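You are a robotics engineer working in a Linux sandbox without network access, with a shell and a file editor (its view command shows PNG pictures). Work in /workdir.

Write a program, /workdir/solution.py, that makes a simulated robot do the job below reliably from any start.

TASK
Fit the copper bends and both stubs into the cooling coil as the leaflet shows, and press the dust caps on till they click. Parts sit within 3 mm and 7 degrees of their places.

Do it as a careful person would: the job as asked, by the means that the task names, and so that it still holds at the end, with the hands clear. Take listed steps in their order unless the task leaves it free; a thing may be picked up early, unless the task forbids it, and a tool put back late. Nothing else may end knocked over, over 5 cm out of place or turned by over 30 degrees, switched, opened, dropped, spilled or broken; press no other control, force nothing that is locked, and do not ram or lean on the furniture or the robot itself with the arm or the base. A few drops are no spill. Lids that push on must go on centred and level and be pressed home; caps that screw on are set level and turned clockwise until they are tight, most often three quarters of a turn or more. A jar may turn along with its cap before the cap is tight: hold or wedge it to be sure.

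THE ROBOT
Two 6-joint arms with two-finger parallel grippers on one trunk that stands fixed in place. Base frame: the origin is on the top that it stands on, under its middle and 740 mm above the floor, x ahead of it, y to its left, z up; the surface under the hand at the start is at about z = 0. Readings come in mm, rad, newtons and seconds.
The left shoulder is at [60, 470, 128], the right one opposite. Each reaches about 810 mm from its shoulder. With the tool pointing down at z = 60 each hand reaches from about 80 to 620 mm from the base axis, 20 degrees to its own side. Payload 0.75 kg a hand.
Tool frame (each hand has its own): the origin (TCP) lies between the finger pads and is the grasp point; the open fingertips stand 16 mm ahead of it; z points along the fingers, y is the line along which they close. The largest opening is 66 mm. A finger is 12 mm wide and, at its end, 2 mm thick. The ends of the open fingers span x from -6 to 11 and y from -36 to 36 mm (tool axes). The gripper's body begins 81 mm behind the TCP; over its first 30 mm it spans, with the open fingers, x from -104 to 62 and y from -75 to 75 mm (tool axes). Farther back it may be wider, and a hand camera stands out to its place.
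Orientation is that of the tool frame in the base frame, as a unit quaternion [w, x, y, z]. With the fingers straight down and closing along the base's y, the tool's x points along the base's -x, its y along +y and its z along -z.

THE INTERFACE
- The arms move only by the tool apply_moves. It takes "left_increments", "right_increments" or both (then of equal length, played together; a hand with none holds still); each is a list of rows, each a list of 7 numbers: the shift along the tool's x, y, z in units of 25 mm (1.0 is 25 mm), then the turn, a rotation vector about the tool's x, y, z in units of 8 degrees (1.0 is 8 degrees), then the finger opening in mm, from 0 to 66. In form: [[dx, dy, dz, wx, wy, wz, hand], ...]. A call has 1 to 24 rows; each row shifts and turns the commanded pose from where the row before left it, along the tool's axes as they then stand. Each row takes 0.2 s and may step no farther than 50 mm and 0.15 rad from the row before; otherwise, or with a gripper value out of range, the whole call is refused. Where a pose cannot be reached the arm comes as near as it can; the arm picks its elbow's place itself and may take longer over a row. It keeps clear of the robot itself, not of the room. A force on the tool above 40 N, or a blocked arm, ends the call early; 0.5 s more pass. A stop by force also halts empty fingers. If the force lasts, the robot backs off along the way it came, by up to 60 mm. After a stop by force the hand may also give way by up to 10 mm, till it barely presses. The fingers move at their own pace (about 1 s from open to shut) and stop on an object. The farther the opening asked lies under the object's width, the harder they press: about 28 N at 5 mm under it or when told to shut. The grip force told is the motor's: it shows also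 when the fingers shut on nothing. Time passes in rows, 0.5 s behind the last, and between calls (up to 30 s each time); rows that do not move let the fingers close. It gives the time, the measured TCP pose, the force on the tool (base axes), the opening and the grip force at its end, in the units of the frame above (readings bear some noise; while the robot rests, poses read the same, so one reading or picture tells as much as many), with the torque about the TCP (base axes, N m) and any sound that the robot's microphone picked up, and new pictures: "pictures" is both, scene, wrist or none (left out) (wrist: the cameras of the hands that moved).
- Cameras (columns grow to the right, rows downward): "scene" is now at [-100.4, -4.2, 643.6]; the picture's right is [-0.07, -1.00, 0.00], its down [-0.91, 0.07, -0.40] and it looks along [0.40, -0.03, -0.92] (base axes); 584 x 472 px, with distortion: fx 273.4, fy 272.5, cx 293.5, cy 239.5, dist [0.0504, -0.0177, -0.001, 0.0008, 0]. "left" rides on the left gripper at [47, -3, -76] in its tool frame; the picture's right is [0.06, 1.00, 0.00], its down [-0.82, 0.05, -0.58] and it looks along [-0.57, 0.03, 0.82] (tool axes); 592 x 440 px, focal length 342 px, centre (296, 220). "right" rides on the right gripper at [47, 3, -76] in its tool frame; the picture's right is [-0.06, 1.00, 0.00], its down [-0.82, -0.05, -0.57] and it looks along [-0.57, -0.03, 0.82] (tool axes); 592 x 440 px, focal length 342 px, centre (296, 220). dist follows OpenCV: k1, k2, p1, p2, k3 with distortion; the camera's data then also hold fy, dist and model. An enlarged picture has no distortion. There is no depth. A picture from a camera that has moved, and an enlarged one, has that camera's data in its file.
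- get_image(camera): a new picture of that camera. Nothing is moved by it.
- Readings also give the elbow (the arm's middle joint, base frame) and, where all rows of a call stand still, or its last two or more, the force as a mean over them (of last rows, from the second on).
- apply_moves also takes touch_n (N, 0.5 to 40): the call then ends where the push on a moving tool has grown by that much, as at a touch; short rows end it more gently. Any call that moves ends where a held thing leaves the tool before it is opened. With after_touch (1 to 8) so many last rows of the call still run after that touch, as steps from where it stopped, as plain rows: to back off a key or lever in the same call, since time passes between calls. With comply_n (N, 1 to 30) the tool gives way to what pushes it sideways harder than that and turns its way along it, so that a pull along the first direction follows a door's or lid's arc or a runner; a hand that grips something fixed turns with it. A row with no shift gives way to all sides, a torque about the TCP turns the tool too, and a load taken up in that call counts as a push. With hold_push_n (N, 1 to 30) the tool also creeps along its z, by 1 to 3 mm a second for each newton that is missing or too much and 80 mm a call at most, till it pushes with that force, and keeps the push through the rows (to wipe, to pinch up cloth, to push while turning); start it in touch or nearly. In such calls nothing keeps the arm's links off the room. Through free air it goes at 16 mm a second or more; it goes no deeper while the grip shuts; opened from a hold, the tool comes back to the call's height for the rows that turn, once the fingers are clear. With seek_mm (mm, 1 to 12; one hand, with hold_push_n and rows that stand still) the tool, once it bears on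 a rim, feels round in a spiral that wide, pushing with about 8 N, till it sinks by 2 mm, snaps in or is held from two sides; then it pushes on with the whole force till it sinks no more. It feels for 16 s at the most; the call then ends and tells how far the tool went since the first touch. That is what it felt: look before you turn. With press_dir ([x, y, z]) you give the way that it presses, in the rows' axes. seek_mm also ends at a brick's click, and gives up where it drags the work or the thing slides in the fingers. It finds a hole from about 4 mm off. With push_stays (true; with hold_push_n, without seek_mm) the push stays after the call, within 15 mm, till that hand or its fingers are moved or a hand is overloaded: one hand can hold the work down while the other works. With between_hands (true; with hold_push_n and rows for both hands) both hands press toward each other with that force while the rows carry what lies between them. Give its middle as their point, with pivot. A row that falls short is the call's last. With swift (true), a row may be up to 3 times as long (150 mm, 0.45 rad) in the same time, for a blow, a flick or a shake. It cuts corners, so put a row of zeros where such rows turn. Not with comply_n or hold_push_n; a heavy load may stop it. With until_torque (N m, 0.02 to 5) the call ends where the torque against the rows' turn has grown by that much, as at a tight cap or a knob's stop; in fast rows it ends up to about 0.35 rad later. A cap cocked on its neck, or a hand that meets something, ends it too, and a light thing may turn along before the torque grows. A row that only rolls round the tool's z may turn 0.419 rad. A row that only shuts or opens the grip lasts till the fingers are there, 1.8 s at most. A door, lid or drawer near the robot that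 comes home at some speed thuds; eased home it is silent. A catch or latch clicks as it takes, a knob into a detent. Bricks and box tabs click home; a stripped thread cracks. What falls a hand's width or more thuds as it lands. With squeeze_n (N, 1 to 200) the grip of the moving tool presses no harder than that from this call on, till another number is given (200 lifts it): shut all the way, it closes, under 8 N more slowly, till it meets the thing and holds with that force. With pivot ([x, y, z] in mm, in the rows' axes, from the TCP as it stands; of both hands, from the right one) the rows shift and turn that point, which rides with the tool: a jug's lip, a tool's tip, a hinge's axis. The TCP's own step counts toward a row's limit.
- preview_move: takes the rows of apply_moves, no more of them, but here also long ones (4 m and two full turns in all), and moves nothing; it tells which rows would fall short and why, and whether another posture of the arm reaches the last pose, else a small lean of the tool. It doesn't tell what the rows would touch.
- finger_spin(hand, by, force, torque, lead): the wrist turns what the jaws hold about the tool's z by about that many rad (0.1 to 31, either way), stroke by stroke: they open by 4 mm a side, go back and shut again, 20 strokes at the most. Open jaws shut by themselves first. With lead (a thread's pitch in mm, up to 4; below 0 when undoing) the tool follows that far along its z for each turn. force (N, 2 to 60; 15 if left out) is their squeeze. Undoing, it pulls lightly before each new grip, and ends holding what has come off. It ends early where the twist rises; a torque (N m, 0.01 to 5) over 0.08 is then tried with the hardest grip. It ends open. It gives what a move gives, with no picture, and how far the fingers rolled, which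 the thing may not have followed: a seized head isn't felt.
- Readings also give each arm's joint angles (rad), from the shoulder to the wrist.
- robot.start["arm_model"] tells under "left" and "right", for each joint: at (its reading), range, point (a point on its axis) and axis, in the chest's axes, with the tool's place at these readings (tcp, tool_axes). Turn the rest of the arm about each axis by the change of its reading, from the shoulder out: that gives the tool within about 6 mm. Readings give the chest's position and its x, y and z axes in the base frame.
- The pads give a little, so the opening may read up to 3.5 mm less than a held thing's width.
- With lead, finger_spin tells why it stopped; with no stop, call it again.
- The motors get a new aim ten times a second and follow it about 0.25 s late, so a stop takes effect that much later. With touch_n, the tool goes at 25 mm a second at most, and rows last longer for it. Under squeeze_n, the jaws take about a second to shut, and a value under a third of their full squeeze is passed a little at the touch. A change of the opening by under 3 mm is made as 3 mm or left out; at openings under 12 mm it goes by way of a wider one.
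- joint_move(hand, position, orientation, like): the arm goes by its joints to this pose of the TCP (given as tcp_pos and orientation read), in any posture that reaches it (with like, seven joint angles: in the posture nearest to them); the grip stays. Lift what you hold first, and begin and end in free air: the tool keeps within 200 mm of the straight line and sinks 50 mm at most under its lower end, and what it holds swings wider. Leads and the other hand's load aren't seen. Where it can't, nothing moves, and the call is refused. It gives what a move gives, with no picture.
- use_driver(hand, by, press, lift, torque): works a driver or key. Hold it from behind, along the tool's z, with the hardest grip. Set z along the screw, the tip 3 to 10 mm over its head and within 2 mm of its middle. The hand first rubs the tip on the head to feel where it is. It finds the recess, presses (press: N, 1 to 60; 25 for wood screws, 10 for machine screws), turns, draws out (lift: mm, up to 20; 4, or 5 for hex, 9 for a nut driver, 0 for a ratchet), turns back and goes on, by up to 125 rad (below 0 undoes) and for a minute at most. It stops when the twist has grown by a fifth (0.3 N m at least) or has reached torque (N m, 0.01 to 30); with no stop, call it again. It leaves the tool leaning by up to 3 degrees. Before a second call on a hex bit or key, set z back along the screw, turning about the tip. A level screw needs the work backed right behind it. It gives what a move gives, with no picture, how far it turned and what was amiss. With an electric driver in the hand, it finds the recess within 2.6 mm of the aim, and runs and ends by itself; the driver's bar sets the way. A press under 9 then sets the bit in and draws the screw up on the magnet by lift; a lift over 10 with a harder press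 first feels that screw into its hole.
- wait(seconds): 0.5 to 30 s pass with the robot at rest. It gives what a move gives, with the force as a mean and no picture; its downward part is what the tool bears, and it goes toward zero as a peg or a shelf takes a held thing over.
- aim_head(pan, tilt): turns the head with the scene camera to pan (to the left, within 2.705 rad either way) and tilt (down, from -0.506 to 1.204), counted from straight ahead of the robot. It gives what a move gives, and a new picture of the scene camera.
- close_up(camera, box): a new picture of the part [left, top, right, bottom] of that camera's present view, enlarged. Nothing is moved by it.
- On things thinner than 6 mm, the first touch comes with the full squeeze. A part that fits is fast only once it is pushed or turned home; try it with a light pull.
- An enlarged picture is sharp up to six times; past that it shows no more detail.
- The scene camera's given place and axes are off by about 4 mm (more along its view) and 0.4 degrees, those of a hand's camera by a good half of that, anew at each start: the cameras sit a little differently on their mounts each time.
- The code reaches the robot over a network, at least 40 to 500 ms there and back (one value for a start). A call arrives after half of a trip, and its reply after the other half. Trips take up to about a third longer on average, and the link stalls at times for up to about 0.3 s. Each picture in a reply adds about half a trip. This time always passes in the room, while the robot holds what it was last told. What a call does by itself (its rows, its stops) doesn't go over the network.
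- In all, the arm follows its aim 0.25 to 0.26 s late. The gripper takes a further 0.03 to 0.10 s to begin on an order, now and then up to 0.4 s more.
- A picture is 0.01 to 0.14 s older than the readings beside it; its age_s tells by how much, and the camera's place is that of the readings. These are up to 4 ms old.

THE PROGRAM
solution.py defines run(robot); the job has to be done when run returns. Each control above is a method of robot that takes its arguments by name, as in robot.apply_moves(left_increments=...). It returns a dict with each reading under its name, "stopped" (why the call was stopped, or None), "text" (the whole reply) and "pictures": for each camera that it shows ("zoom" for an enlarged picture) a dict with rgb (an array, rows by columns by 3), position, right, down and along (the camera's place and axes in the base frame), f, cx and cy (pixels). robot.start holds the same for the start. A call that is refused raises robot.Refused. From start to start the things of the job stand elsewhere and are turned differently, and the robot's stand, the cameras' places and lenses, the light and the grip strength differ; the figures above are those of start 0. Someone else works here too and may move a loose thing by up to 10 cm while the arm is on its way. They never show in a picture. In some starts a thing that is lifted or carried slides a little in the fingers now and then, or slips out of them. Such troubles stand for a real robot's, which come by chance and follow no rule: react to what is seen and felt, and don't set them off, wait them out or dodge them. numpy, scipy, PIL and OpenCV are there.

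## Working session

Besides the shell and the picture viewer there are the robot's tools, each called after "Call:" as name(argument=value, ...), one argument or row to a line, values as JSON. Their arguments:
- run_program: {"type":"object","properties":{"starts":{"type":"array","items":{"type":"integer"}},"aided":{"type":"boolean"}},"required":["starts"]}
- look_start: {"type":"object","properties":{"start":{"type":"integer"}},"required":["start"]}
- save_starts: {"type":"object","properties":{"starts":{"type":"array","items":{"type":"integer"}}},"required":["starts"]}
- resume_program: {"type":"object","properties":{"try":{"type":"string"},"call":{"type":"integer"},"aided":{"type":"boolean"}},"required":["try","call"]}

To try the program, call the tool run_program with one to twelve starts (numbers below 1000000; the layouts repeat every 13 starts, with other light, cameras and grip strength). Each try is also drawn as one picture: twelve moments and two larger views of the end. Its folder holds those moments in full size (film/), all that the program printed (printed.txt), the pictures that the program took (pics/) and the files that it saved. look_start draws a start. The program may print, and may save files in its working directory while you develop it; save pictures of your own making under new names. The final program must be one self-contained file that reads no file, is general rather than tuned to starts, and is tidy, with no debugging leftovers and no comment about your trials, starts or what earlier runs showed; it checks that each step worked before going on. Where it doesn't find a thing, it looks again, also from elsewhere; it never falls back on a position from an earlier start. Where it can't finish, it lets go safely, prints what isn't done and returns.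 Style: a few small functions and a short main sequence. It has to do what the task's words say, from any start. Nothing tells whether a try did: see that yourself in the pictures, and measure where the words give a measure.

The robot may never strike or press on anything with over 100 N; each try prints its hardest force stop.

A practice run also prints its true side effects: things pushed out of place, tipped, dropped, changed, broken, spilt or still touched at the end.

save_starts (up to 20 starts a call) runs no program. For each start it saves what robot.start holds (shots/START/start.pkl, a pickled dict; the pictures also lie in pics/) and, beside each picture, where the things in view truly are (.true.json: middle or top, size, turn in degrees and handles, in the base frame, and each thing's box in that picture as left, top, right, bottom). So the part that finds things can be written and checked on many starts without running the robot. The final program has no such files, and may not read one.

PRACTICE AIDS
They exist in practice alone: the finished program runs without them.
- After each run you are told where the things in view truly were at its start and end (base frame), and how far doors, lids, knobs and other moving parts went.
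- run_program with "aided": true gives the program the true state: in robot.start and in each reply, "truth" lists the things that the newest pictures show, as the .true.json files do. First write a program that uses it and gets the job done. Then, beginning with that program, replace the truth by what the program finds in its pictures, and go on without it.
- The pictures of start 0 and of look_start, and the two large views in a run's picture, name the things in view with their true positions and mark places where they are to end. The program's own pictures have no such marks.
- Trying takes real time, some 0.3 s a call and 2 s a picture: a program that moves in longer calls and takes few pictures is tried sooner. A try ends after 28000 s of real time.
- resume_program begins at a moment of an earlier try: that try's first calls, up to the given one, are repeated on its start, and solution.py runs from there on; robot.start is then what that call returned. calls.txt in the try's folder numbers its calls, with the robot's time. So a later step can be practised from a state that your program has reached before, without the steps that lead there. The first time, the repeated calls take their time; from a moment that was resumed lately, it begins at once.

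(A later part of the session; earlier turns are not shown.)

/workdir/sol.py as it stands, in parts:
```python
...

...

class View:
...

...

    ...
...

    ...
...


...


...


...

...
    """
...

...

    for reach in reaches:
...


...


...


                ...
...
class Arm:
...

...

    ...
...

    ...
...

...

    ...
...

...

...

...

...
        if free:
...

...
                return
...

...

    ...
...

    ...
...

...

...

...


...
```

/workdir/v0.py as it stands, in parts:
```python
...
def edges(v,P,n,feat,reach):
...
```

```bash
cd /workdir; mkdir -p src
cat > src/a_geometry.py <<'EOF'
"""Fit the bends, the stubs and the dust caps to the cooling coil, in the leaflet's order.

Things are found by laying the outlines of their shapes on the edges in a picture. The head
camera surveys the bench; each arm learns its joint errors by looking at the coil; the hand
cameras then guide every grip and every insertion. Lengths are in mm, angles in rad, and
poses are 4 x 4 matrices in the base frame.
"""
from dataclasses import dataclass
from itertools import product

import cv2
import numpy as np
from numpy.linalg import inv, norm
from scipy.spatial.transform import Rotation


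class Trouble(Exception):
    """A step did not work out."""


# ---------------------------------------------------------------- geometry

def frame(shift=(0, 0, 0), turn=(0, 0, 0)):
    pose = np.eye(4)
    pose[:3, :3] = cv2.Rodrigues(np.array(turn, float))[0]
    pose[:3, 3] = shift
    return pose


def spin(yaw):
    return frame(turn=(0, 0, yaw))


def raised(pose, height):
    return frame((0, 0, height)) @ pose


def twist(pose):
    """The shift and the rotation vector of a pose, as six numbers."""
    return np.r_[pose[:3, 3], Rotation.from_matrix(pose[:3, :3]).as_rotvec()]


def moved(pose, points):
    """Points, or balls (x, y, z, radius), carried by a pose."""
    points = np.array(points, float)
    points[..., :3] = points[..., :3] @ pose[:3, :3].T + pose[:3, 3]
    return points


def grid(*axes):
    return np.array(list(product(*axes)), float)


def ring(radius, z, corners=24):
    angle = np.arange(corners) * 2 * np.pi / corners
    return np.c_[radius * np.cos(angle), radius * np.sin(angle), np.full(corners, z)]


def joined(rings):
    """A shape, that is a list of convex point sets, that runs through the rings."""
    return [np.vstack(pair) for pair in zip(rings, rings[1:])]


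def turned(*profile):
    return joined([ring(radius, z) for radius, z in profile])


# ---------------------------------------------------------------- what things look like
# A look is a list of (shape, tint), the foremost first. A tint is a measure of colour that
# is higher inside the shape than around it.

def warm(rgb):
    return np.log((rgb[..., 0] + 12) / (rgb[..., 2] + 12))


def cool(rgb):
    return -warm(rgb)


def pale(rgb):
    return np.log(rgb.min(-1) + 12)


def dark(rgb):
    return -np.log(rgb.sum(-1) + 30)


TUBE = 6.35
PLATE_TOP, SOCKET_FLOOR, SOCKET_TOP = 100, 111, 123
BLOCK_FLOOR, BLOCK_TOP = 8, 19
CAP_DEPTH = 15

# The coil's x runs along the rows, away from the marked end; its y points to the blue row.
RED_ROW = grid((np.arange(8) - 3.75) * 38, [-22], [0])
BLUE_ROW = RED_ROW + (19, 44, 0)
SOCKET = turned((TUBE, PLATE_TOP), (TUBE, 108), (7.4, 111), (7.4, 121), (8.4, SOCKET_TOP))
PLATE = joined([grid([x], (-46, 46), [PLATE_TOP]) for x in np.linspace(-170.8, 170.8, 9)])
COIL = [([piece + at for at in [*RED_ROW, *BLUE_ROW] for piece in SOCKET], warm),
        ([ring(16, PLATE_TOP) + RED_ROW[0]], warm),
        ([ring(16, PLATE_TOP) + BLUE_ROW[0]], cool),
        (PLATE, pale)]
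BLOCK = [([grid((-42, 42), (-90, 90), (0, BLOCK_TOP))], warm)]
BLOCK_SLOTS = [frame((0, y, BLOCK_FLOOR)) for y in (-69, -23, 23, 69)]
LEAFLET = [(joined([grid([0], (-210, 210), [5]), grid([148], (-210, 210), [265])]), pale)]
COLLAR = [np.vstack([ring(7.2, 12.4), ring(7.6, 13.2), ring(7.2, 14)])]

FINGER_END = [np.vstack([grid((-1.3, 8.65), (0, 1.8), [15.4]), grid((-9, 10.5), [0], [-30.6]),
                         [(19.75, 14.55, -30.6), (-18, 22, -30.6)]])]
FINGER_HULL = [np.vstack([grid((-2.3, 9.7), (-0.5, 2.5), [16.5]), grid((-14, 14), [-1], [-58]),
                          [(29, 16, -45), (29, 3, -53), (-24, 16, -46)]]),
               np.array([(34.5, 3, -53), (34.5, 21, -53), (27, 26, -61), (15, 26, -65), (15, 3, -65)])]


def fingers(shape, opening):
    return [(piece + (0, opening / 2, 0)) * (1, side, 1) for piece in shape for side in (1, -1)]


@dataclass(eq=False)
class Grip:
    tool: np.ndarray    # the tool's pose in the part's frame
    width: float
    cost: float


@dataclass(eq=False)
class Kind:
    """A sort of part. Its origin is the middle of its foot, and z points up when it is fitted."""
    name: str
    look: list
    height: float
    balls: np.ndarray   # its bulk
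    grips: list
    rests: list         # the ways it can lie on a flat top, other than upright
    is_round: bool = True
    is_cap: bool = False

    @property
    def spins(self):
        """The turns about z after which it fits as before."""
        return [spin(yaw) for yaw in np.arange(0, 6.28, np.pi / 12 if self.is_round else np.pi)]


def grips(height, width, depths, yaw=0.0, cost=0.0):
    """Grips at a point of the part's axis. A slight lean gives the camera the best view."""
    return [Grip(frame((0, 0, height), (0, 0, yaw)) @ frame(turn=(np.pi, 0, 0))
                 @ frame(turn=(0, np.radians(lean), 0)) @ frame((-3, 0, depth - 15.4)),
                 width, cost + abs(lean + 12) / 15 + (depths[0] - depth) / 2)
            for lean in (-12, 0, -25, 15, -40, 40, -55, 55) for depth in depths]


def lying(middle, height, slope=0.0):
    return frame((0, 0, height), (np.pi / 2 - slope, 0, 0)) @ frame((0, 0, -middle))


def bend(name, span):
    arch = [frame((0, 0, 26), (0, -a, 0)) @ frame((span / 2, 0, 0)) for a in np.linspace(0, np.pi, 15)]
    leg = turned((5.6, 0), (TUBE, 0.8), (TUBE, 11), (TUBE, 26)) + COLLAR
    shape = joined([moved(at, ring(TUBE, 0)) for at in arch])
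    shape += [piece + (x, 0, 0) for x in (-span / 2, span / 2) for piece in leg]
    balls = np.vstack([grid((-span / 2, span / 2), [0], (6, 16), [7]), [(*at[:3, 3], 7) for at in arch[::2]]])
    holds = grips(26 + span / 2, 2 * TUBE, [12]) + grips(22, span + 2 * TUBE, [3], np.pi / 2, 5)
    return Kind(name, [(shape, warm)], 26 + span / 2 + TUBE, balls, holds, [lying(26, TUBE)], is_round=False)


def cap(name, radius, tint):
    shape = turned((radius + 0.4, 0), (radius + 0.4, 2.5), (radius, 3.5), (radius, 15.4), (radius - 1.6, 17))
    return Kind(name, [(shape, tint)], 17, grid([0], [0], [8.5], [radius + 1]), grips(9.5, 2 * radius, [6.5, 5]),
                [lying(8.5, radius + 0.2), frame((0, 0, 17), (np.pi, 0, 0))], is_cap=True)


NARROW = bend("narrow bend", 38)
WIDE = bend("wide bend", norm(BLUE_ROW[7] - RED_ROW[7]))
INLET = Kind("inlet stub",
             [(turned((5.6, 0), (TUBE, 0.8), (TUBE, 11), (TUBE, 71.2), (5.6, 72)) + COLLAR
               + joined([ring(11, 29, 6), ring(11, 49, 6)]), warm)],
             72, np.vstack([grid([0], [0], (6, 16, 26, 56, 66), [7.5]), grid([0], [0], (34, 44), [12])]),
             grips(61, 2 * TUBE, [8, 5]), [lying(36, 9.5)])
OUTLET = Kind("outlet stub",
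              [(turned((5.6, 0), (TUBE, 0.8), (TUBE, 11), (TUBE, 20), (9.52, 28.5), (9.52, 61.2), (8.7, 62))
                + COLLAR, warm)],
              62, np.vstack([grid([0], [0], (6, 16), [7.5]), grid([0], [0], (30, 42, 54), [11])]),
              grips(49, 19.05, [10, 5]), [lying(31, 9.52)])
RED_CAP = cap("red cap", 9.0, warm)
BLUE_CAP = cap("blue cap", 12.1, cool)
KIT = [NARROW] * 6 + [WIDE, INLET, OUTLET, RED_CAP, BLUE_CAP]


def sunk(look):
    """The look of a part whose feet are hidden in holes."""
    return [([piece for piece in shape if piece[:, 2].max() > 11.5], tint) for shape, tint in look]


EOF
cat > src/b_vision.py <<'EOF'
# ---------------------------------------------------------------- fitting outlines to pictures

class View:
    """A picture without distortion, the pose of its camera, and a mask of what to ignore."""

    def __init__(self, picture, pose=None):
        self.rgb = cv2.GaussianBlur(picture["rgb"].astype(np.float32), (0, 0), 0.8)
        self.f = picture["f"]
        self.centre = np.array([picture["cx"], picture["cy"]]) - 0.5
        self.size = np.array(self.rgb.shape[1::-1])
        self.hidden = np.zeros(self.rgb.shape[:2], np.uint8)
        if pose is None:
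            axes = Rotation.from_matrix(np.c_[picture["right"], picture["down"], picture["along"]])
            pose = frame(picture["position"], axes.as_rotvec())
        self.pose = pose

    def project(self, points):
        local = (points - self.pose[:3, 3]) @ self.pose[:3, :3]
        return local[..., :2] / np.maximum(local[..., 2:], 5) * self.f + self.centre

    def point_at(self, pixel, z):
        ray = self.pose[:3, :3] @ np.r_[(pixel - self.centre) / self.f, 1]
        return self.pose[:3, 3] + ray * (z - self.pose[2, 3]) / ray[2]

    def scale(self, points):
        """Pixels per mm at these points."""
        return self.f / np.maximum((points - self.pose[:3, 3]) @ self.pose[:3, 2], 5)

    def mask(self, shape, pose):
        mask = np.zeros_like(self.hidden)
        for piece in shape:
            corners = np.round(self.project(moved(pose, piece)) * 16).astype(np.int32)
            cv2.fillConvexPoly(mask, cv2.convexHull(corners), 255, shift=4)
        return mask

    def hide(self, shape, pose, margin=2):
        self.hidden |= grown(self.mask(shape, pose), margin)

    def box_round(self, points, margin, most_zoom):
        """The box for a close-up of these points."""
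        pixels = np.clip(self.project(points), 0, self.size)
        low, high = pixels.min(0) - margin, pixels.max(0) + margin
        half = self.size * np.clip(((high - low) / self.size).max(), 1 / most_zoom, 1) / 2
        middle = np.clip((low + high) / 2, half, self.size - half)
        return np.round(np.r_[middle - half, middle + half]).astype(int).tolist()


def grown(mask, margin):
    return cv2.dilate(mask, np.ones((2 * margin + 1, 2 * margin + 1), np.uint8))


def sample(image, pixels):
    pixels = pixels.astype(np.float32)
    return cv2.remap(image, pixels[..., 0], pixels[..., 1], cv2.INTER_LINEAR, borderMode=cv2.BORDER_REPLICATE)


def outlines(view, look, pose, spacing):
    """For each layer in sight: points of its outline, their outward normals in the picture, its tint."""
    covered = view.hidden.copy()
    covered[:3] = covered[-3:] = covered[:, :3] = covered[:, -3:] = 255
    for shape, tint in look:
        hulls = [moved(pose, piece) for piece in shape]
        hulls = [h[cv2.convexHull(view.project(h).astype(np.float32), returnPoints=False)[:, 0]] for h in hulls]
        heads, tails = np.vstack(hulls), np.vstack([np.roll(h, -1, 0) for h in hulls])
        sides = view.project(tails) - view.project(heads)
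        lengths = norm(sides, axis=1) + 1e-9
        ends = np.cumsum(lengths)
        along = np.arange(0, ends[-1], max(spacing, ends[-1] / 30000))
        side = np.searchsorted(ends, along)
        points = tails[side] + (heads - tails)[side] * ((ends[side] - along) / lengths[side])[:, None]
        normals = sides[side, ::-1] * (1, -1) / lengths[side, None]
        own = view.mask(shape, pose)
        free = sample(own | covered, (view.project(points) + 1.5 * normals)[None])[0] < 64
        covered |= grown(own, 2)
        if free.any():
            yield points[free], normals[free], tint


def edge_offsets(view, points, normals, tint, reach):
    """How far outside each outline point the picture's edge lies, in pixels; NaN for no edge."""
    steps = np.arange(-reach - 2.0, reach + 3)
    colours = sample(view.rgb, view.project(points)[:, None] + normals[:, None] * steps[:, None])
    slope = norm(colours[:, 2:] - colours[:, :-2], axis=2)
    before, here, after = slope[:, :-2], slope[:, 1:-1], slope[:, 2:]
    fall = tint(colours[:, :-4]) - tint(colours[:, 4:])
    is_edge = (here >= before) & (here > after) & (here > 5) & (fall > 0.08)
    merit = is_edge * np.minimum(fall, 0.5) * np.exp(-0.85 * (steps[2:-2] / reach) ** 2)
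    offsets = steps[2:-2] + (before - after) / np.minimum(before - 2 * here + after, -1e-6) / 2
    best = np.arange(len(points)), merit.argmax(1)
    return np.where(merit[best] > 0, offsets[best], np.nan)


def fit(view, look, pose, slack, pivot=None, reaches=(12, 8, 5, 3)):
    """Refine a pose. slack gives its six uncertainties about the pivot (the pose itself by default).

    Returns the pose and its support: the share of the outline that lies on edges.
    """
    pivot = pose if pivot is None else pivot
    prior = np.r_[slack, 0.5] ** -2.0   # the seventh unknown is how much blur swells the outline
    state = np.zeros(7)

    def change(x):
        return pivot @ frame(x[:3], x[3:6]) @ inv(pivot)

    for reach in reaches:
        layers = list(outlines(view, look, change(state) @ pose, 3))
        if sum(len(layer[0]) for layer in layers) < 10:
            return pose, 0.0
        points, normals = (np.vstack([layer[i] for layer in layers]) for i in (0, 1))
        offsets = np.concatenate([edge_offsets(view, *layer, reach) for layer in layers])
        offsets = np.nan_to_num(offsets, nan=1e3) - state[6]
        unmoved, pixels = moved(inv(change(state)), points), view.project(points)
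        rates = [((view.project(moved(change(state + d), unmoved)) - pixels) * normals).sum(1) * 1e4
                 for d in np.eye(7)[:6] * 1e-4]
        rates, step = np.stack(rates + [np.ones(len(points))], 1), np.zeros(7)
        for spread in np.geomspace(reach, max(0.8, reach / 5), 5):
            weights = (1 + ((offsets - rates @ step) / spread) ** 2) ** -2 * min(1, 100 / len(points)) / spread ** 2
            step = np.linalg.solve(rates.T @ (rates * weights[:, None]) + np.diag(prior),
                                   rates.T @ (weights * offsets) - prior * state)
        state += step
    on_edge = abs(offsets - rates @ step) < np.maximum(1.3, 0.3 * view.scale(points))
    return change(state) @ pose, on_edge.mean()


def slide(view, look, pose, span):
    """Shift a pose level, by up to span pixels, to where its outline shows most. Returns it and a score."""
    stride = max(1.0, span / 20)
    shifts = grid(*[np.arange(-span, span + 1, stride)] * 2)
    score, seen = np.zeros(len(shifts)), []
    for points, normals, tint in outlines(view, look, pose, 5):
        pixels, out = view.project(points)[:, None] + shifts, (1 + stride) * normals[:, None]
        score += np.clip(tint(sample(view.rgb, pixels - out)) - tint(sample(view.rgb, pixels + out)), -0.2, 0.5).sum(0)
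        seen.extend(points)
    if not seen:
        return pose, 0.0
    middle = np.mean(seen, 0)
    found = view.point_at(view.project(middle) + shifts[score.argmax()], middle[2])
    return frame(found - middle) @ pose, score.max() / (len(seen) + 5)


def best(findings):
    """The best of some (..., score) tuples."""
    return max(findings, key=lambda finding: finding[-1], default=(None, 0.0))


def seek(view, look, guesses, span, slack, keep=3):
    """The best supported pose near any of the guesses."""
    slid = sorted((slide(view, look, guess, span) for guess in guesses), key=lambda finding: -finding[1])
    return best(fit(view, look, pose, slack, reaches=(8, 5, 3, 3)) for pose, _ in slid[:keep])


ON_A_TOP = (10, 10, 0.5, 0.003, 0.003, 0.2)


EOF
cat > src/c_arm.py <<'EOF'
# ---------------------------------------------------------------- the arms

UPPER_ARM, FOREARM, HAND = np.array([59.55, 0, 300]), 300, 199.75
JOINT_RANGE = np.array([(-2.9, 2.9), (-1.7, 1.17), (0.55, 3.0), (-2.9, 2.9), (0.2, 2.14), (-2.95, 2.95)])
FRICTION = np.array([5.7, 9.8, 8.4, 2.5, 2.5, 6.2]) / 1000     # how far a moving joint trails its aim
STIFFNESS = np.array([43, 265, 227, 78, 37, 10.4]) * 1000      # N mm per rad
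CAMERA_MOUNT = {"left": frame((47, -2.8, -75.6), np.radians((-28.05, -26.47, 83.68))),
                "right": frame((47, 2.8, -75.6), np.radians((-26.85, -28.55, 90.26)))}
# An arm's errors: 6 joint offsets, 3 sags, the base's 6 and the camera mount's 6.
ERROR_SIZES = np.r_[0.015, 0.015, 0.015, 0.04, 0.04, 0.05, [0.01] * 3,
                    6, 6, 1, 0.001, 0.001, 0.01, 0.5, 0.1, 0.7, [0.004] * 3]
HAND_BALLS = np.vstack([grid((-14, 14), (-58, -29, 0, 29, 58), [-98], [24]),
                        grid((-85, -55), (-14, 14), (-100, -125), [26]),
                        grid([48], [0], (-86, -100), [20]),
                        grid([0], [0], (-135, -170, -205), [45])])
FINGER_BALLS = np.array([(2.5 + x * (5 + 0.3 * back - r), r, 15.4 - back, r + 0.06 * back)
                         for back, r in ((1, 1), (5, 1.8), (10, 2.8), (17, 4), (27, 6), (40, 9), (58, 13), (80, 16))
                         for x in (-1, 0, 1.3)])


class Arm:
    """One arm. Joint vectors are as the motors read them; poses are where the tool truly is."""

    def __init__(self, robot, name):
        self.robot, self.name = robot, name
        self.side = 1 if name == "left" else -1
        self.shoulder = np.array([60, 470 * self.side, 128])
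        self.mount = CAMERA_MOUNT[name]
        self.errors = np.zeros(len(ERROR_SIZES))
        self.lens = View(robot.start["pictures"][name])
        self.read(robot.start)
        self.aim = self.joints.copy()
        self.asked_opening = 66
        self.part = self.in_hand = None     # what it holds, and the pose of that in the tool's frame

    # -- kinematics

    def chain(self, angles):
        """For a flawless arm: the tool's pose, the joints' places, and the Jacobian of the TCP."""
        links = (self.shoulder, (0, 0, 0), UPPER_ARM, (0, 0, FOREARM), (0, 0, 0), (0, 0, HAND))
        roll, pitch = np.array([0, 0, -self.side]), np.array([0, 1, 0])
        pose, places, axes = np.eye(4), [], []
        for link, axis, angle in zip(links, (roll, pitch, pitch, roll, pitch, roll), angles):
            pose = pose @ frame(link, axis * angle)
            places.append(pose[:3, 3])
            axes.append(pose[:3, :3] @ axis)
        return pose, np.array(places), np.cross(axes, pose[:3, 3] - np.array(places)).T

    @staticmethod
    def joint_errors(joints, errors):
        upper, fore, hand = np.sin(np.cumsum(joints[[1, 2, 4]]) + (0.2, 0, 0))
        sag = errors[6:9] * (upper + fore, fore, hand)
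        return errors[:6] + (0, sag[0], sag[1], 0, sag[2], 0)

    def tool_at(self, joints, errors=None):
        errors = self.errors if errors is None else errors
        return frame(errors[9:12], errors[12:15]) @ self.chain(joints + self.joint_errors(joints, errors))[0]

    def camera_at(self, joints, errors):
        return self.tool_at(joints, errors) @ frame(errors[15:18]) @ self.mount @ frame(turn=errors[18:])

    @property
    def tool(self):
        return self.tool_at(self.joints)

    def solve(self, tool):
        """The joints that bring the tool to a pose, or None where it is out of reach."""
        tool = inv(frame(self.errors[9:12], self.errors[12:15])) @ tool
        wrist = tool[:3, 3] - HAND * tool[:3, 2] - self.shoulder
        upper, crook = norm(UPPER_ARM), np.arctan2(UPPER_ARM[0], UPPER_ARM[2])
        elbow = np.arccos(np.clip((wrist @ wrist - upper ** 2 - FOREARM ** 2) / (2 * upper * FOREARM), -1, 1))
        lift = np.arctan2(norm(wrist[:2]), wrist[2]) - np.arctan2(np.sin(elbow), upper / FOREARM + np.cos(elbow))
        heading = np.arctan2(wrist[1], wrist[0])
        rest = (spin(heading) @ frame(turn=(0, lift + elbow, 0)))[:3, :3].T @ tool[:3, :3]
        angles = np.array([-self.side * heading, lift - crook, elbow + crook,
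                           -self.side * np.arctan2(rest[1, 2], rest[0, 2]), np.arccos(np.clip(rest[2, 2], -1, 1)),
                           -self.side * np.arctan2(rest[2, 1], -rest[2, 0])])
        joints = angles - self.joint_errors(angles - self.joint_errors(angles, self.errors), self.errors)
        return joints if np.all((JOINT_RANGE[:, 0] < joints) & (joints < JOINT_RANGE[:, 1])) else None

    def balls(self, joints, opening):
        """The bulk of the hand and the forearm."""
        pose, places, _ = self.chain(joints + self.joint_errors(joints, self.errors))
        finger = FINGER_BALLS + (0, opening / 2, 0, 0)
        hand = moved(pose, np.vstack([finger, finger * (1, -1, 1, 1), HAND_BALLS]))
        forearm = np.c_[np.linspace(places[2], places[3], 7), np.full(7, 45)]
        return moved(frame(self.errors[9:12], self.errors[12:15]), np.vstack([hand, forearm]))

    # -- moving

    def read(self, reply):
        """Take in a reply. The TCP reads finer than the joints, so it trims them."""
        joints = np.delete(reply[self.name + "_joint angles"], 2)
        pose, _, rates = self.chain(joints)
        miss = reply[self.name + "_tcp_pos"] - pose[:3, 3]
        self.joints = joints + rates.T @ np.linalg.solve(rates @ rates.T + 1e4 * np.eye(3), miss)
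        self.opening = reply[self.name + "_opening"]
        self.clicked = "click" in reply["text"]

    def play(self, aims):
        """Send joint aims, one a row."""
        for first in range(0, len(aims), 24):
            poses = [self.chain(aim)[0] for aim in [self.aim, *aims[first:first + 24]]]
            steps = [twist(inv(a) @ b) / np.repeat((25, np.radians(8)), 3) for a, b in zip(poses, poses[1:])]
            rows = [[*step.tolist(), float(self.asked_opening)] for step in steps]
            reply = self.robot.apply_moves(**{self.name + "_increments": rows})
            self.read(reply)
            if reply["stopped"]:
                self.aim = self.joints.copy()
                raise Trouble(f"the {self.name} arm was stopped: {reply['stopped']}")
            self.aim = np.array(aims[first:first + 24][-1])

    def trim(self, heading):
        """After a move through free air, work out from the joints where the aim really lies."""
        self.aim += 0.6 * (abs(heading) >= 1) * (self.joints + FRICTION * heading - self.aim)
        self.aim = np.clip(self.aim, self.joints - FRICTION - 0.002, self.joints + FRICTION + 0.002)

    def follow(self, path):
        """Go through a list of joint vectors, easing off at both ends."""
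        path = np.array([self.aim, *path])
        ends = np.cumsum(np.r_[0, (abs(np.diff(path, axis=0)) / (0.07, 0.07, 0.07, 0.1, 0.1, 0.14)).sum(1)])
        share = (1 - np.cos(np.linspace(0, np.pi, int(ends[-1] * 1.6) + 3)[1:])) / 2
        self.play([*np.transpose([np.interp(share * ends[-1], ends, column) for column in path.T]), path[-1]])
        self.trim(np.zeros(6))

    def glide(self, tool, stride=3.0, free=True):
        """Make a short straight move, leading each joint by its friction."""
        goal = self.solve(tool)
        if goal is None:
            raise Trouble(f"out of the {self.name} arm's reach")
        heading = np.clip((goal - self.joints) / 0.0008, -1, 1)
        rows = max(norm(tool[:3, 3] - self.tool[:3, 3]) / stride, abs(goal - self.joints).max() / 0.04)
        aims = np.linspace(self.joints, goal, int(rows) + 2)[1:] + FRICTION * heading
        self.play([*aims, aims[-1]])
        if free:
            self.trim(heading)

    def settle(self, tool, point, within, tries=5):
        """Glide till a point of the tool's frame is where this pose puts it; the height counts half."""
        for _ in range(tries):
            miss = (moved(tool, point) - moved(self.tool, point)) * (1, 1, 0.5)
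            if norm(miss) < within and norm(twist(inv(tool) @ self.tool)[3:]) < 0.01:
                return
            self.glide(tool)

    def pushing(self, force):
        """The aim with which the tool, where it is, pushes with this force."""
        torques = self.chain(self.joints)[2].T @ force
        return self.joints + torques / STIFFNESS + FRICTION * np.clip(torques / STIFFNESS / 0.003, -1, 1)

    def relax(self):
        self.play([self.joints] * 2)

    def set_opening(self, opening):
        rows = int(abs(opening - self.opening) / 12) + 3
        self.asked_opening = min(opening, 66)
        self.play([self.aim] * rows)

    # -- seeing

    def view(self, points=None, margin=0):
        """A picture from the hand: all of it, or a close-up of these points."""
        self.lens.pose = self.camera_at(self.joints, self.errors)
        if points is None:
            return View(self.robot.get_image(camera=self.name)["pictures"][self.name], self.lens.pose)
        box = self.lens.box_round(points, margin, 3)
        return View(self.robot.close_up(camera=self.name, box=box)["pictures"]["zoom"], self.lens.pose)

    def hide_hand(self, view):
        view.hide(fingers(FINGER_HULL, self.opening), self.tool)
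        if self.part:
            view.hide(self.part.kind.look[0][0], self.tool @ self.in_hand, 4)
        return view

    def find_mount(self):
        """Learn from the fingers in the picture where the camera sits on the hand."""
        view = self.view()
        view.pose = self.mount
        view.hidden[300:] = view.hidden[:, :30] = view.hidden[:, -30:] = 255
        view.hidden[205:, :130] = view.hidden[205:, -130:] = 255
        pose, support = fit(view, [(fingers(FINGER_END, self.opening), dark)], np.eye(4),
                            (3, 3, 5, 2e-4, 2e-4, 0.002), view.pose, (25, 20, 12, 8, 5, 3))
        if support > 0.8:
            self.mount = inv(pose) @ self.mount
        return support > 0.8

    def learn_errors(self, sightings):
        """Fit the arm's errors to pairs of joints and true camera poses."""
        ahead = frame((0, 0, 150))

        def misses(scaled):
            poses = [inv(self.camera_at(joints, scaled * ERROR_SIZES) @ ahead) @ camera @ ahead
                     for joints, camera in sightings]
            return np.concatenate([twist(pose) / np.repeat((0.5, 0.004), 3) for pose in poses])

        scaled, unit = self.errors / ERROR_SIZES, np.eye(len(ERROR_SIZES))
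        for _ in range(2):
            miss = misses(scaled)
            rates = np.stack([(misses(scaled + d * 1e-3) - miss) * 1e3 for d in unit], 1)
            weights = np.ones(len(miss))
            for _ in range(15):
                step = -np.linalg.solve(rates.T @ (rates * weights[:, None]) + unit, rates.T @ (weights * miss) + scaled)
                weights = np.repeat(1 / (1 + ((miss + rates @ step).reshape(-1, 6) ** 2).sum(1) / 20), 6)
            scaled = scaled + step
        self.errors = scaled * ERROR_SIZES
        return np.count_nonzero(weights[::6] > 0.3)


def pointing_down(place, yaw, lean=0.0):
    """A tool pose with the camera's side towards yaw."""
    return frame(place, (0, 0, yaw)) @ frame(turn=(np.pi, 0, 0)) @ frame(turn=(0, lean, 0))


EOF
cat > x_mosaic.py <<'EOF'
import pickle
def run(robot):
    arms=[Arm(robot,n) for n in ('left','right')]
    for a in arms:
        a.follow([a.solve(raised(a.tool,320-a.tool[2,3])@frame((60,0,0))) if a.solve(raised(a.tool,320-a.tool[2,3])@frame((60,0,0))) is not None else a.joints, a.solve(pointing_down((260,520*a.side,320),np.pi))])
        print(a.find_mount(), np.round(a.mount[:3,3],1), end=' ')
    r=robot.aim_head(pan=0,tilt=1.2); lens=View(r['pictures']['scene']); out=[r['pictures']['scene']]
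    for x,y in product((-30,260,550),(-390,0,390)):
        out.append(robot.close_up(camera='scene',box=lens.box_round(grid((x-145,x+145),(y-195,y+195),[0]),4,6))['pictures']['zoom'])
    pickle.dump(out,open('tiles.pkl','wb'))
EOF
cat > build.sh <<'EOF'
#!/bin/sh
cd /workdir; cat src/*.py "$@" > solution.py; python3 -c "import ast;ast.parse(open('solution.py').read())"; cat src/*.py > sol.py
EOF
chmod +x build.sh; ./build.sh x_mosaic.py; python3 -c "
from sol import *; import pickle
class R: start=pickle.load(open('shots/0/start.pkl','rb'))
for n in ('left','right'):
    a=Arm(R,n); a.errors=np.random.randn(21)*ERROR_SIZES; print(a.joints,a.solve(a.tool)-a.joints, a.solve(pointing_down((260,520*a.side,320),np.pi)))
    q=np.array([.3,.2,1.5,.5,1.2,-1.]); print(a.solve(a.tool_at(q))-q)
"
```

```text
[ 1.08378612e+00  5.51823856e-01  6.33364508e-01 -8.14539866e-05
  1.97835782e+00  1.07700000e+00] [ 2.22044605e-16  2.57100796e-06  2.29283976e-07  4.64851681e-18
 -2.29443367e-07  0.00000000e+00] [-0.29665145 -0.44507383  1.65756577  0.02048759  1.9142886  -0.22264412]
[ 0.00000000e+00  7.20571783e-07 -2.44987464e-08 -5.55111512e-17
  2.99927243e-06  0.00000000e+00]
[8.78583721e-01 1.48112955e-01 1.25323426e+00 1.29643237e-03
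 1.75911809e+00 8.73000000e-01] [-1.11022302e-16  1.52801074e-06 -1.61954601e-07 -1.69135539e-17
 -6.45245049e-07  1.11022302e-16] [-0.22449978 -0.51977294  1.72773737 -0.02069111  1.92541936 -0.21516736]
[ 5.55111512e-17  8.28354550e-07  1.14628997e-07 -5.55111512e-17
 -5.46782498e-07 -2.22044605e-16]
```

```bash
cd /workdir && cat build.sh && ls -la . src runs && cat x_mosaic.py
```

```text
#!/bin/sh
cd /workdir; cat src/*.py "$@" > solution.py; python3 -c "import ast;ast.parse(open('solution.py').read())"; cat src/*.py > sol.py
.:
total 168
drwxr-xr-x  8 agent agent  4096 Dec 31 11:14 .
drwxr-xr-x 22 root  root   4096 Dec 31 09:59 ..
-rwxr-xr-x  1 agent agent   141 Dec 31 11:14 build.sh
-rw-r--r--  1 agent agent  2492 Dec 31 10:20 h0.py
-rw-r--r--  1 agent agent   945 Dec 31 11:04 k0.py
-rw-r--r--  1 agent agent   656 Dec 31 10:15 mont.py
drwxr-xr-x  2 agent agent  4096 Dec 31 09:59 pics
drwxr-xr-x 11 agent agent  4096 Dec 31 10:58 runs
drwxr-xr-x 15 agent agent  4096 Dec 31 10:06 shots
-rw-r--r--  1 agent agent 26044 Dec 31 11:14 sol.py
-rw-r--r--  1 agent agent 26753 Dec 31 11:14 solution.py
drwxr-xr-x  2 agent agent  4096 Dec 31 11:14 src
drwxr-xr-x  3 agent agent  4096 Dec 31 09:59 start0
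-rw-r--r--  1 agent agent   848 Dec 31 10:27 t1.py
-rw-r--r--  1 agent agent  1684 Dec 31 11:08 t10.py
-rw-r--r--  1 agent agent  1604 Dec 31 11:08 t11.py
-rw-r--r--  1 agent agent   725 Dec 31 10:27 t2.py
-rw-r--r--  1 agent agent  1152 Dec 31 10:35 t3.py
-rw-r--r--  1 agent agent  1114 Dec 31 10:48 t4.py
-rw-r--r--  1 agent agent   942 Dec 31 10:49 t5.py
-rw-r--r--  1 agent agent  2217 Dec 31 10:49 t6.py
-rw-r--r--  1 agent agent  1626 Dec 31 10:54 t7.py
-rw-r--r--  1 agent agent  1189 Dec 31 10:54 t8.py
-rw-r--r--  1 agent agent  1619 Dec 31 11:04 t9.py
drwxr-xr-x  2 agent agent  4096 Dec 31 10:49 tmp
-rw-r--r--  1 agent agent  8824 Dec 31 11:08 v0.py
-rw-r--r--  1 agent agent   709 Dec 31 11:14 x_mosaic.py

runs:
total 44
drwxr-xr-x 11 agent agent 4096 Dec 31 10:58 .
drwxr-xr-x  8 agent agent 4096 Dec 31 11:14 ..
drwxr-xr-x  4 agent agent 4096 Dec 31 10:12 002_start0
drwxr-xr-x  4 agent agent 4096 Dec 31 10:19 003_start2
drwxr-xr-x  4 agent agent 4096 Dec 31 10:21 004_start6
drwxr-xr-x  4 agent agent 4096 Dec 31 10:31 005_start17
drwxr-xr-x  4 agent agent 4096 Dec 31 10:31 005_start2
drwxr-xr-x  4 agent agent 4096 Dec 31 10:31 005_start20
drwxr-xr-x  4 agent agent 4096 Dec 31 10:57 006_start2
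drwxr-xr-x  4 agent agent 4096 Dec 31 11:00 007_start17
drwxr-xr-x  4 agent agent 4096 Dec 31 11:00 007_start2

src:
total 36
drwxr-xr-x 2 agent agent  4096 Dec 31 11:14 .
drwxr-xr-x 8 agent agent  4096 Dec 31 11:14 ..
-rw-r--r-- 1 agent agent  7286 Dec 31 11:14 a_geometry.py
-rw-r--r-- 1 agent agent  7567 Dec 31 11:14 b_vision.py
-rw-r--r-- 1 agent agent 11191 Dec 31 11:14 c_arm.py
import pickle
def run(robot):
    arms=[Arm(robot,n) for n in ('left','right')]
    for a in arms:
        a.follow([a.solve(raised(a.tool,320-a.tool[2,3])@frame((60,0,0))) if a.solve(raised(a.tool,320-a.tool[2,3])@frame((60,0,0))) is not None else a.joints, a.solve(pointing_down((260,520*a.side,320),np.pi))])
        print(a.find_mount(), np.round(a.mount[:3,3],1), end=' ')
    r=robot.aim_head(pan=0,tilt=1.2); lens=View(r['pictures']['scene']); out=[r['pictures']['scene']]
    for x,y in product((-30,260,550),(-390,0,390)):
        out.append(robot.close_up(camera='scene',box=lens.box_round(grid((x-145,x+145),(y-195,y+195),[0]),4,6))['pictures']['zoom'])
    pickle.dump(out,open('tiles.pkl','wb'))
```

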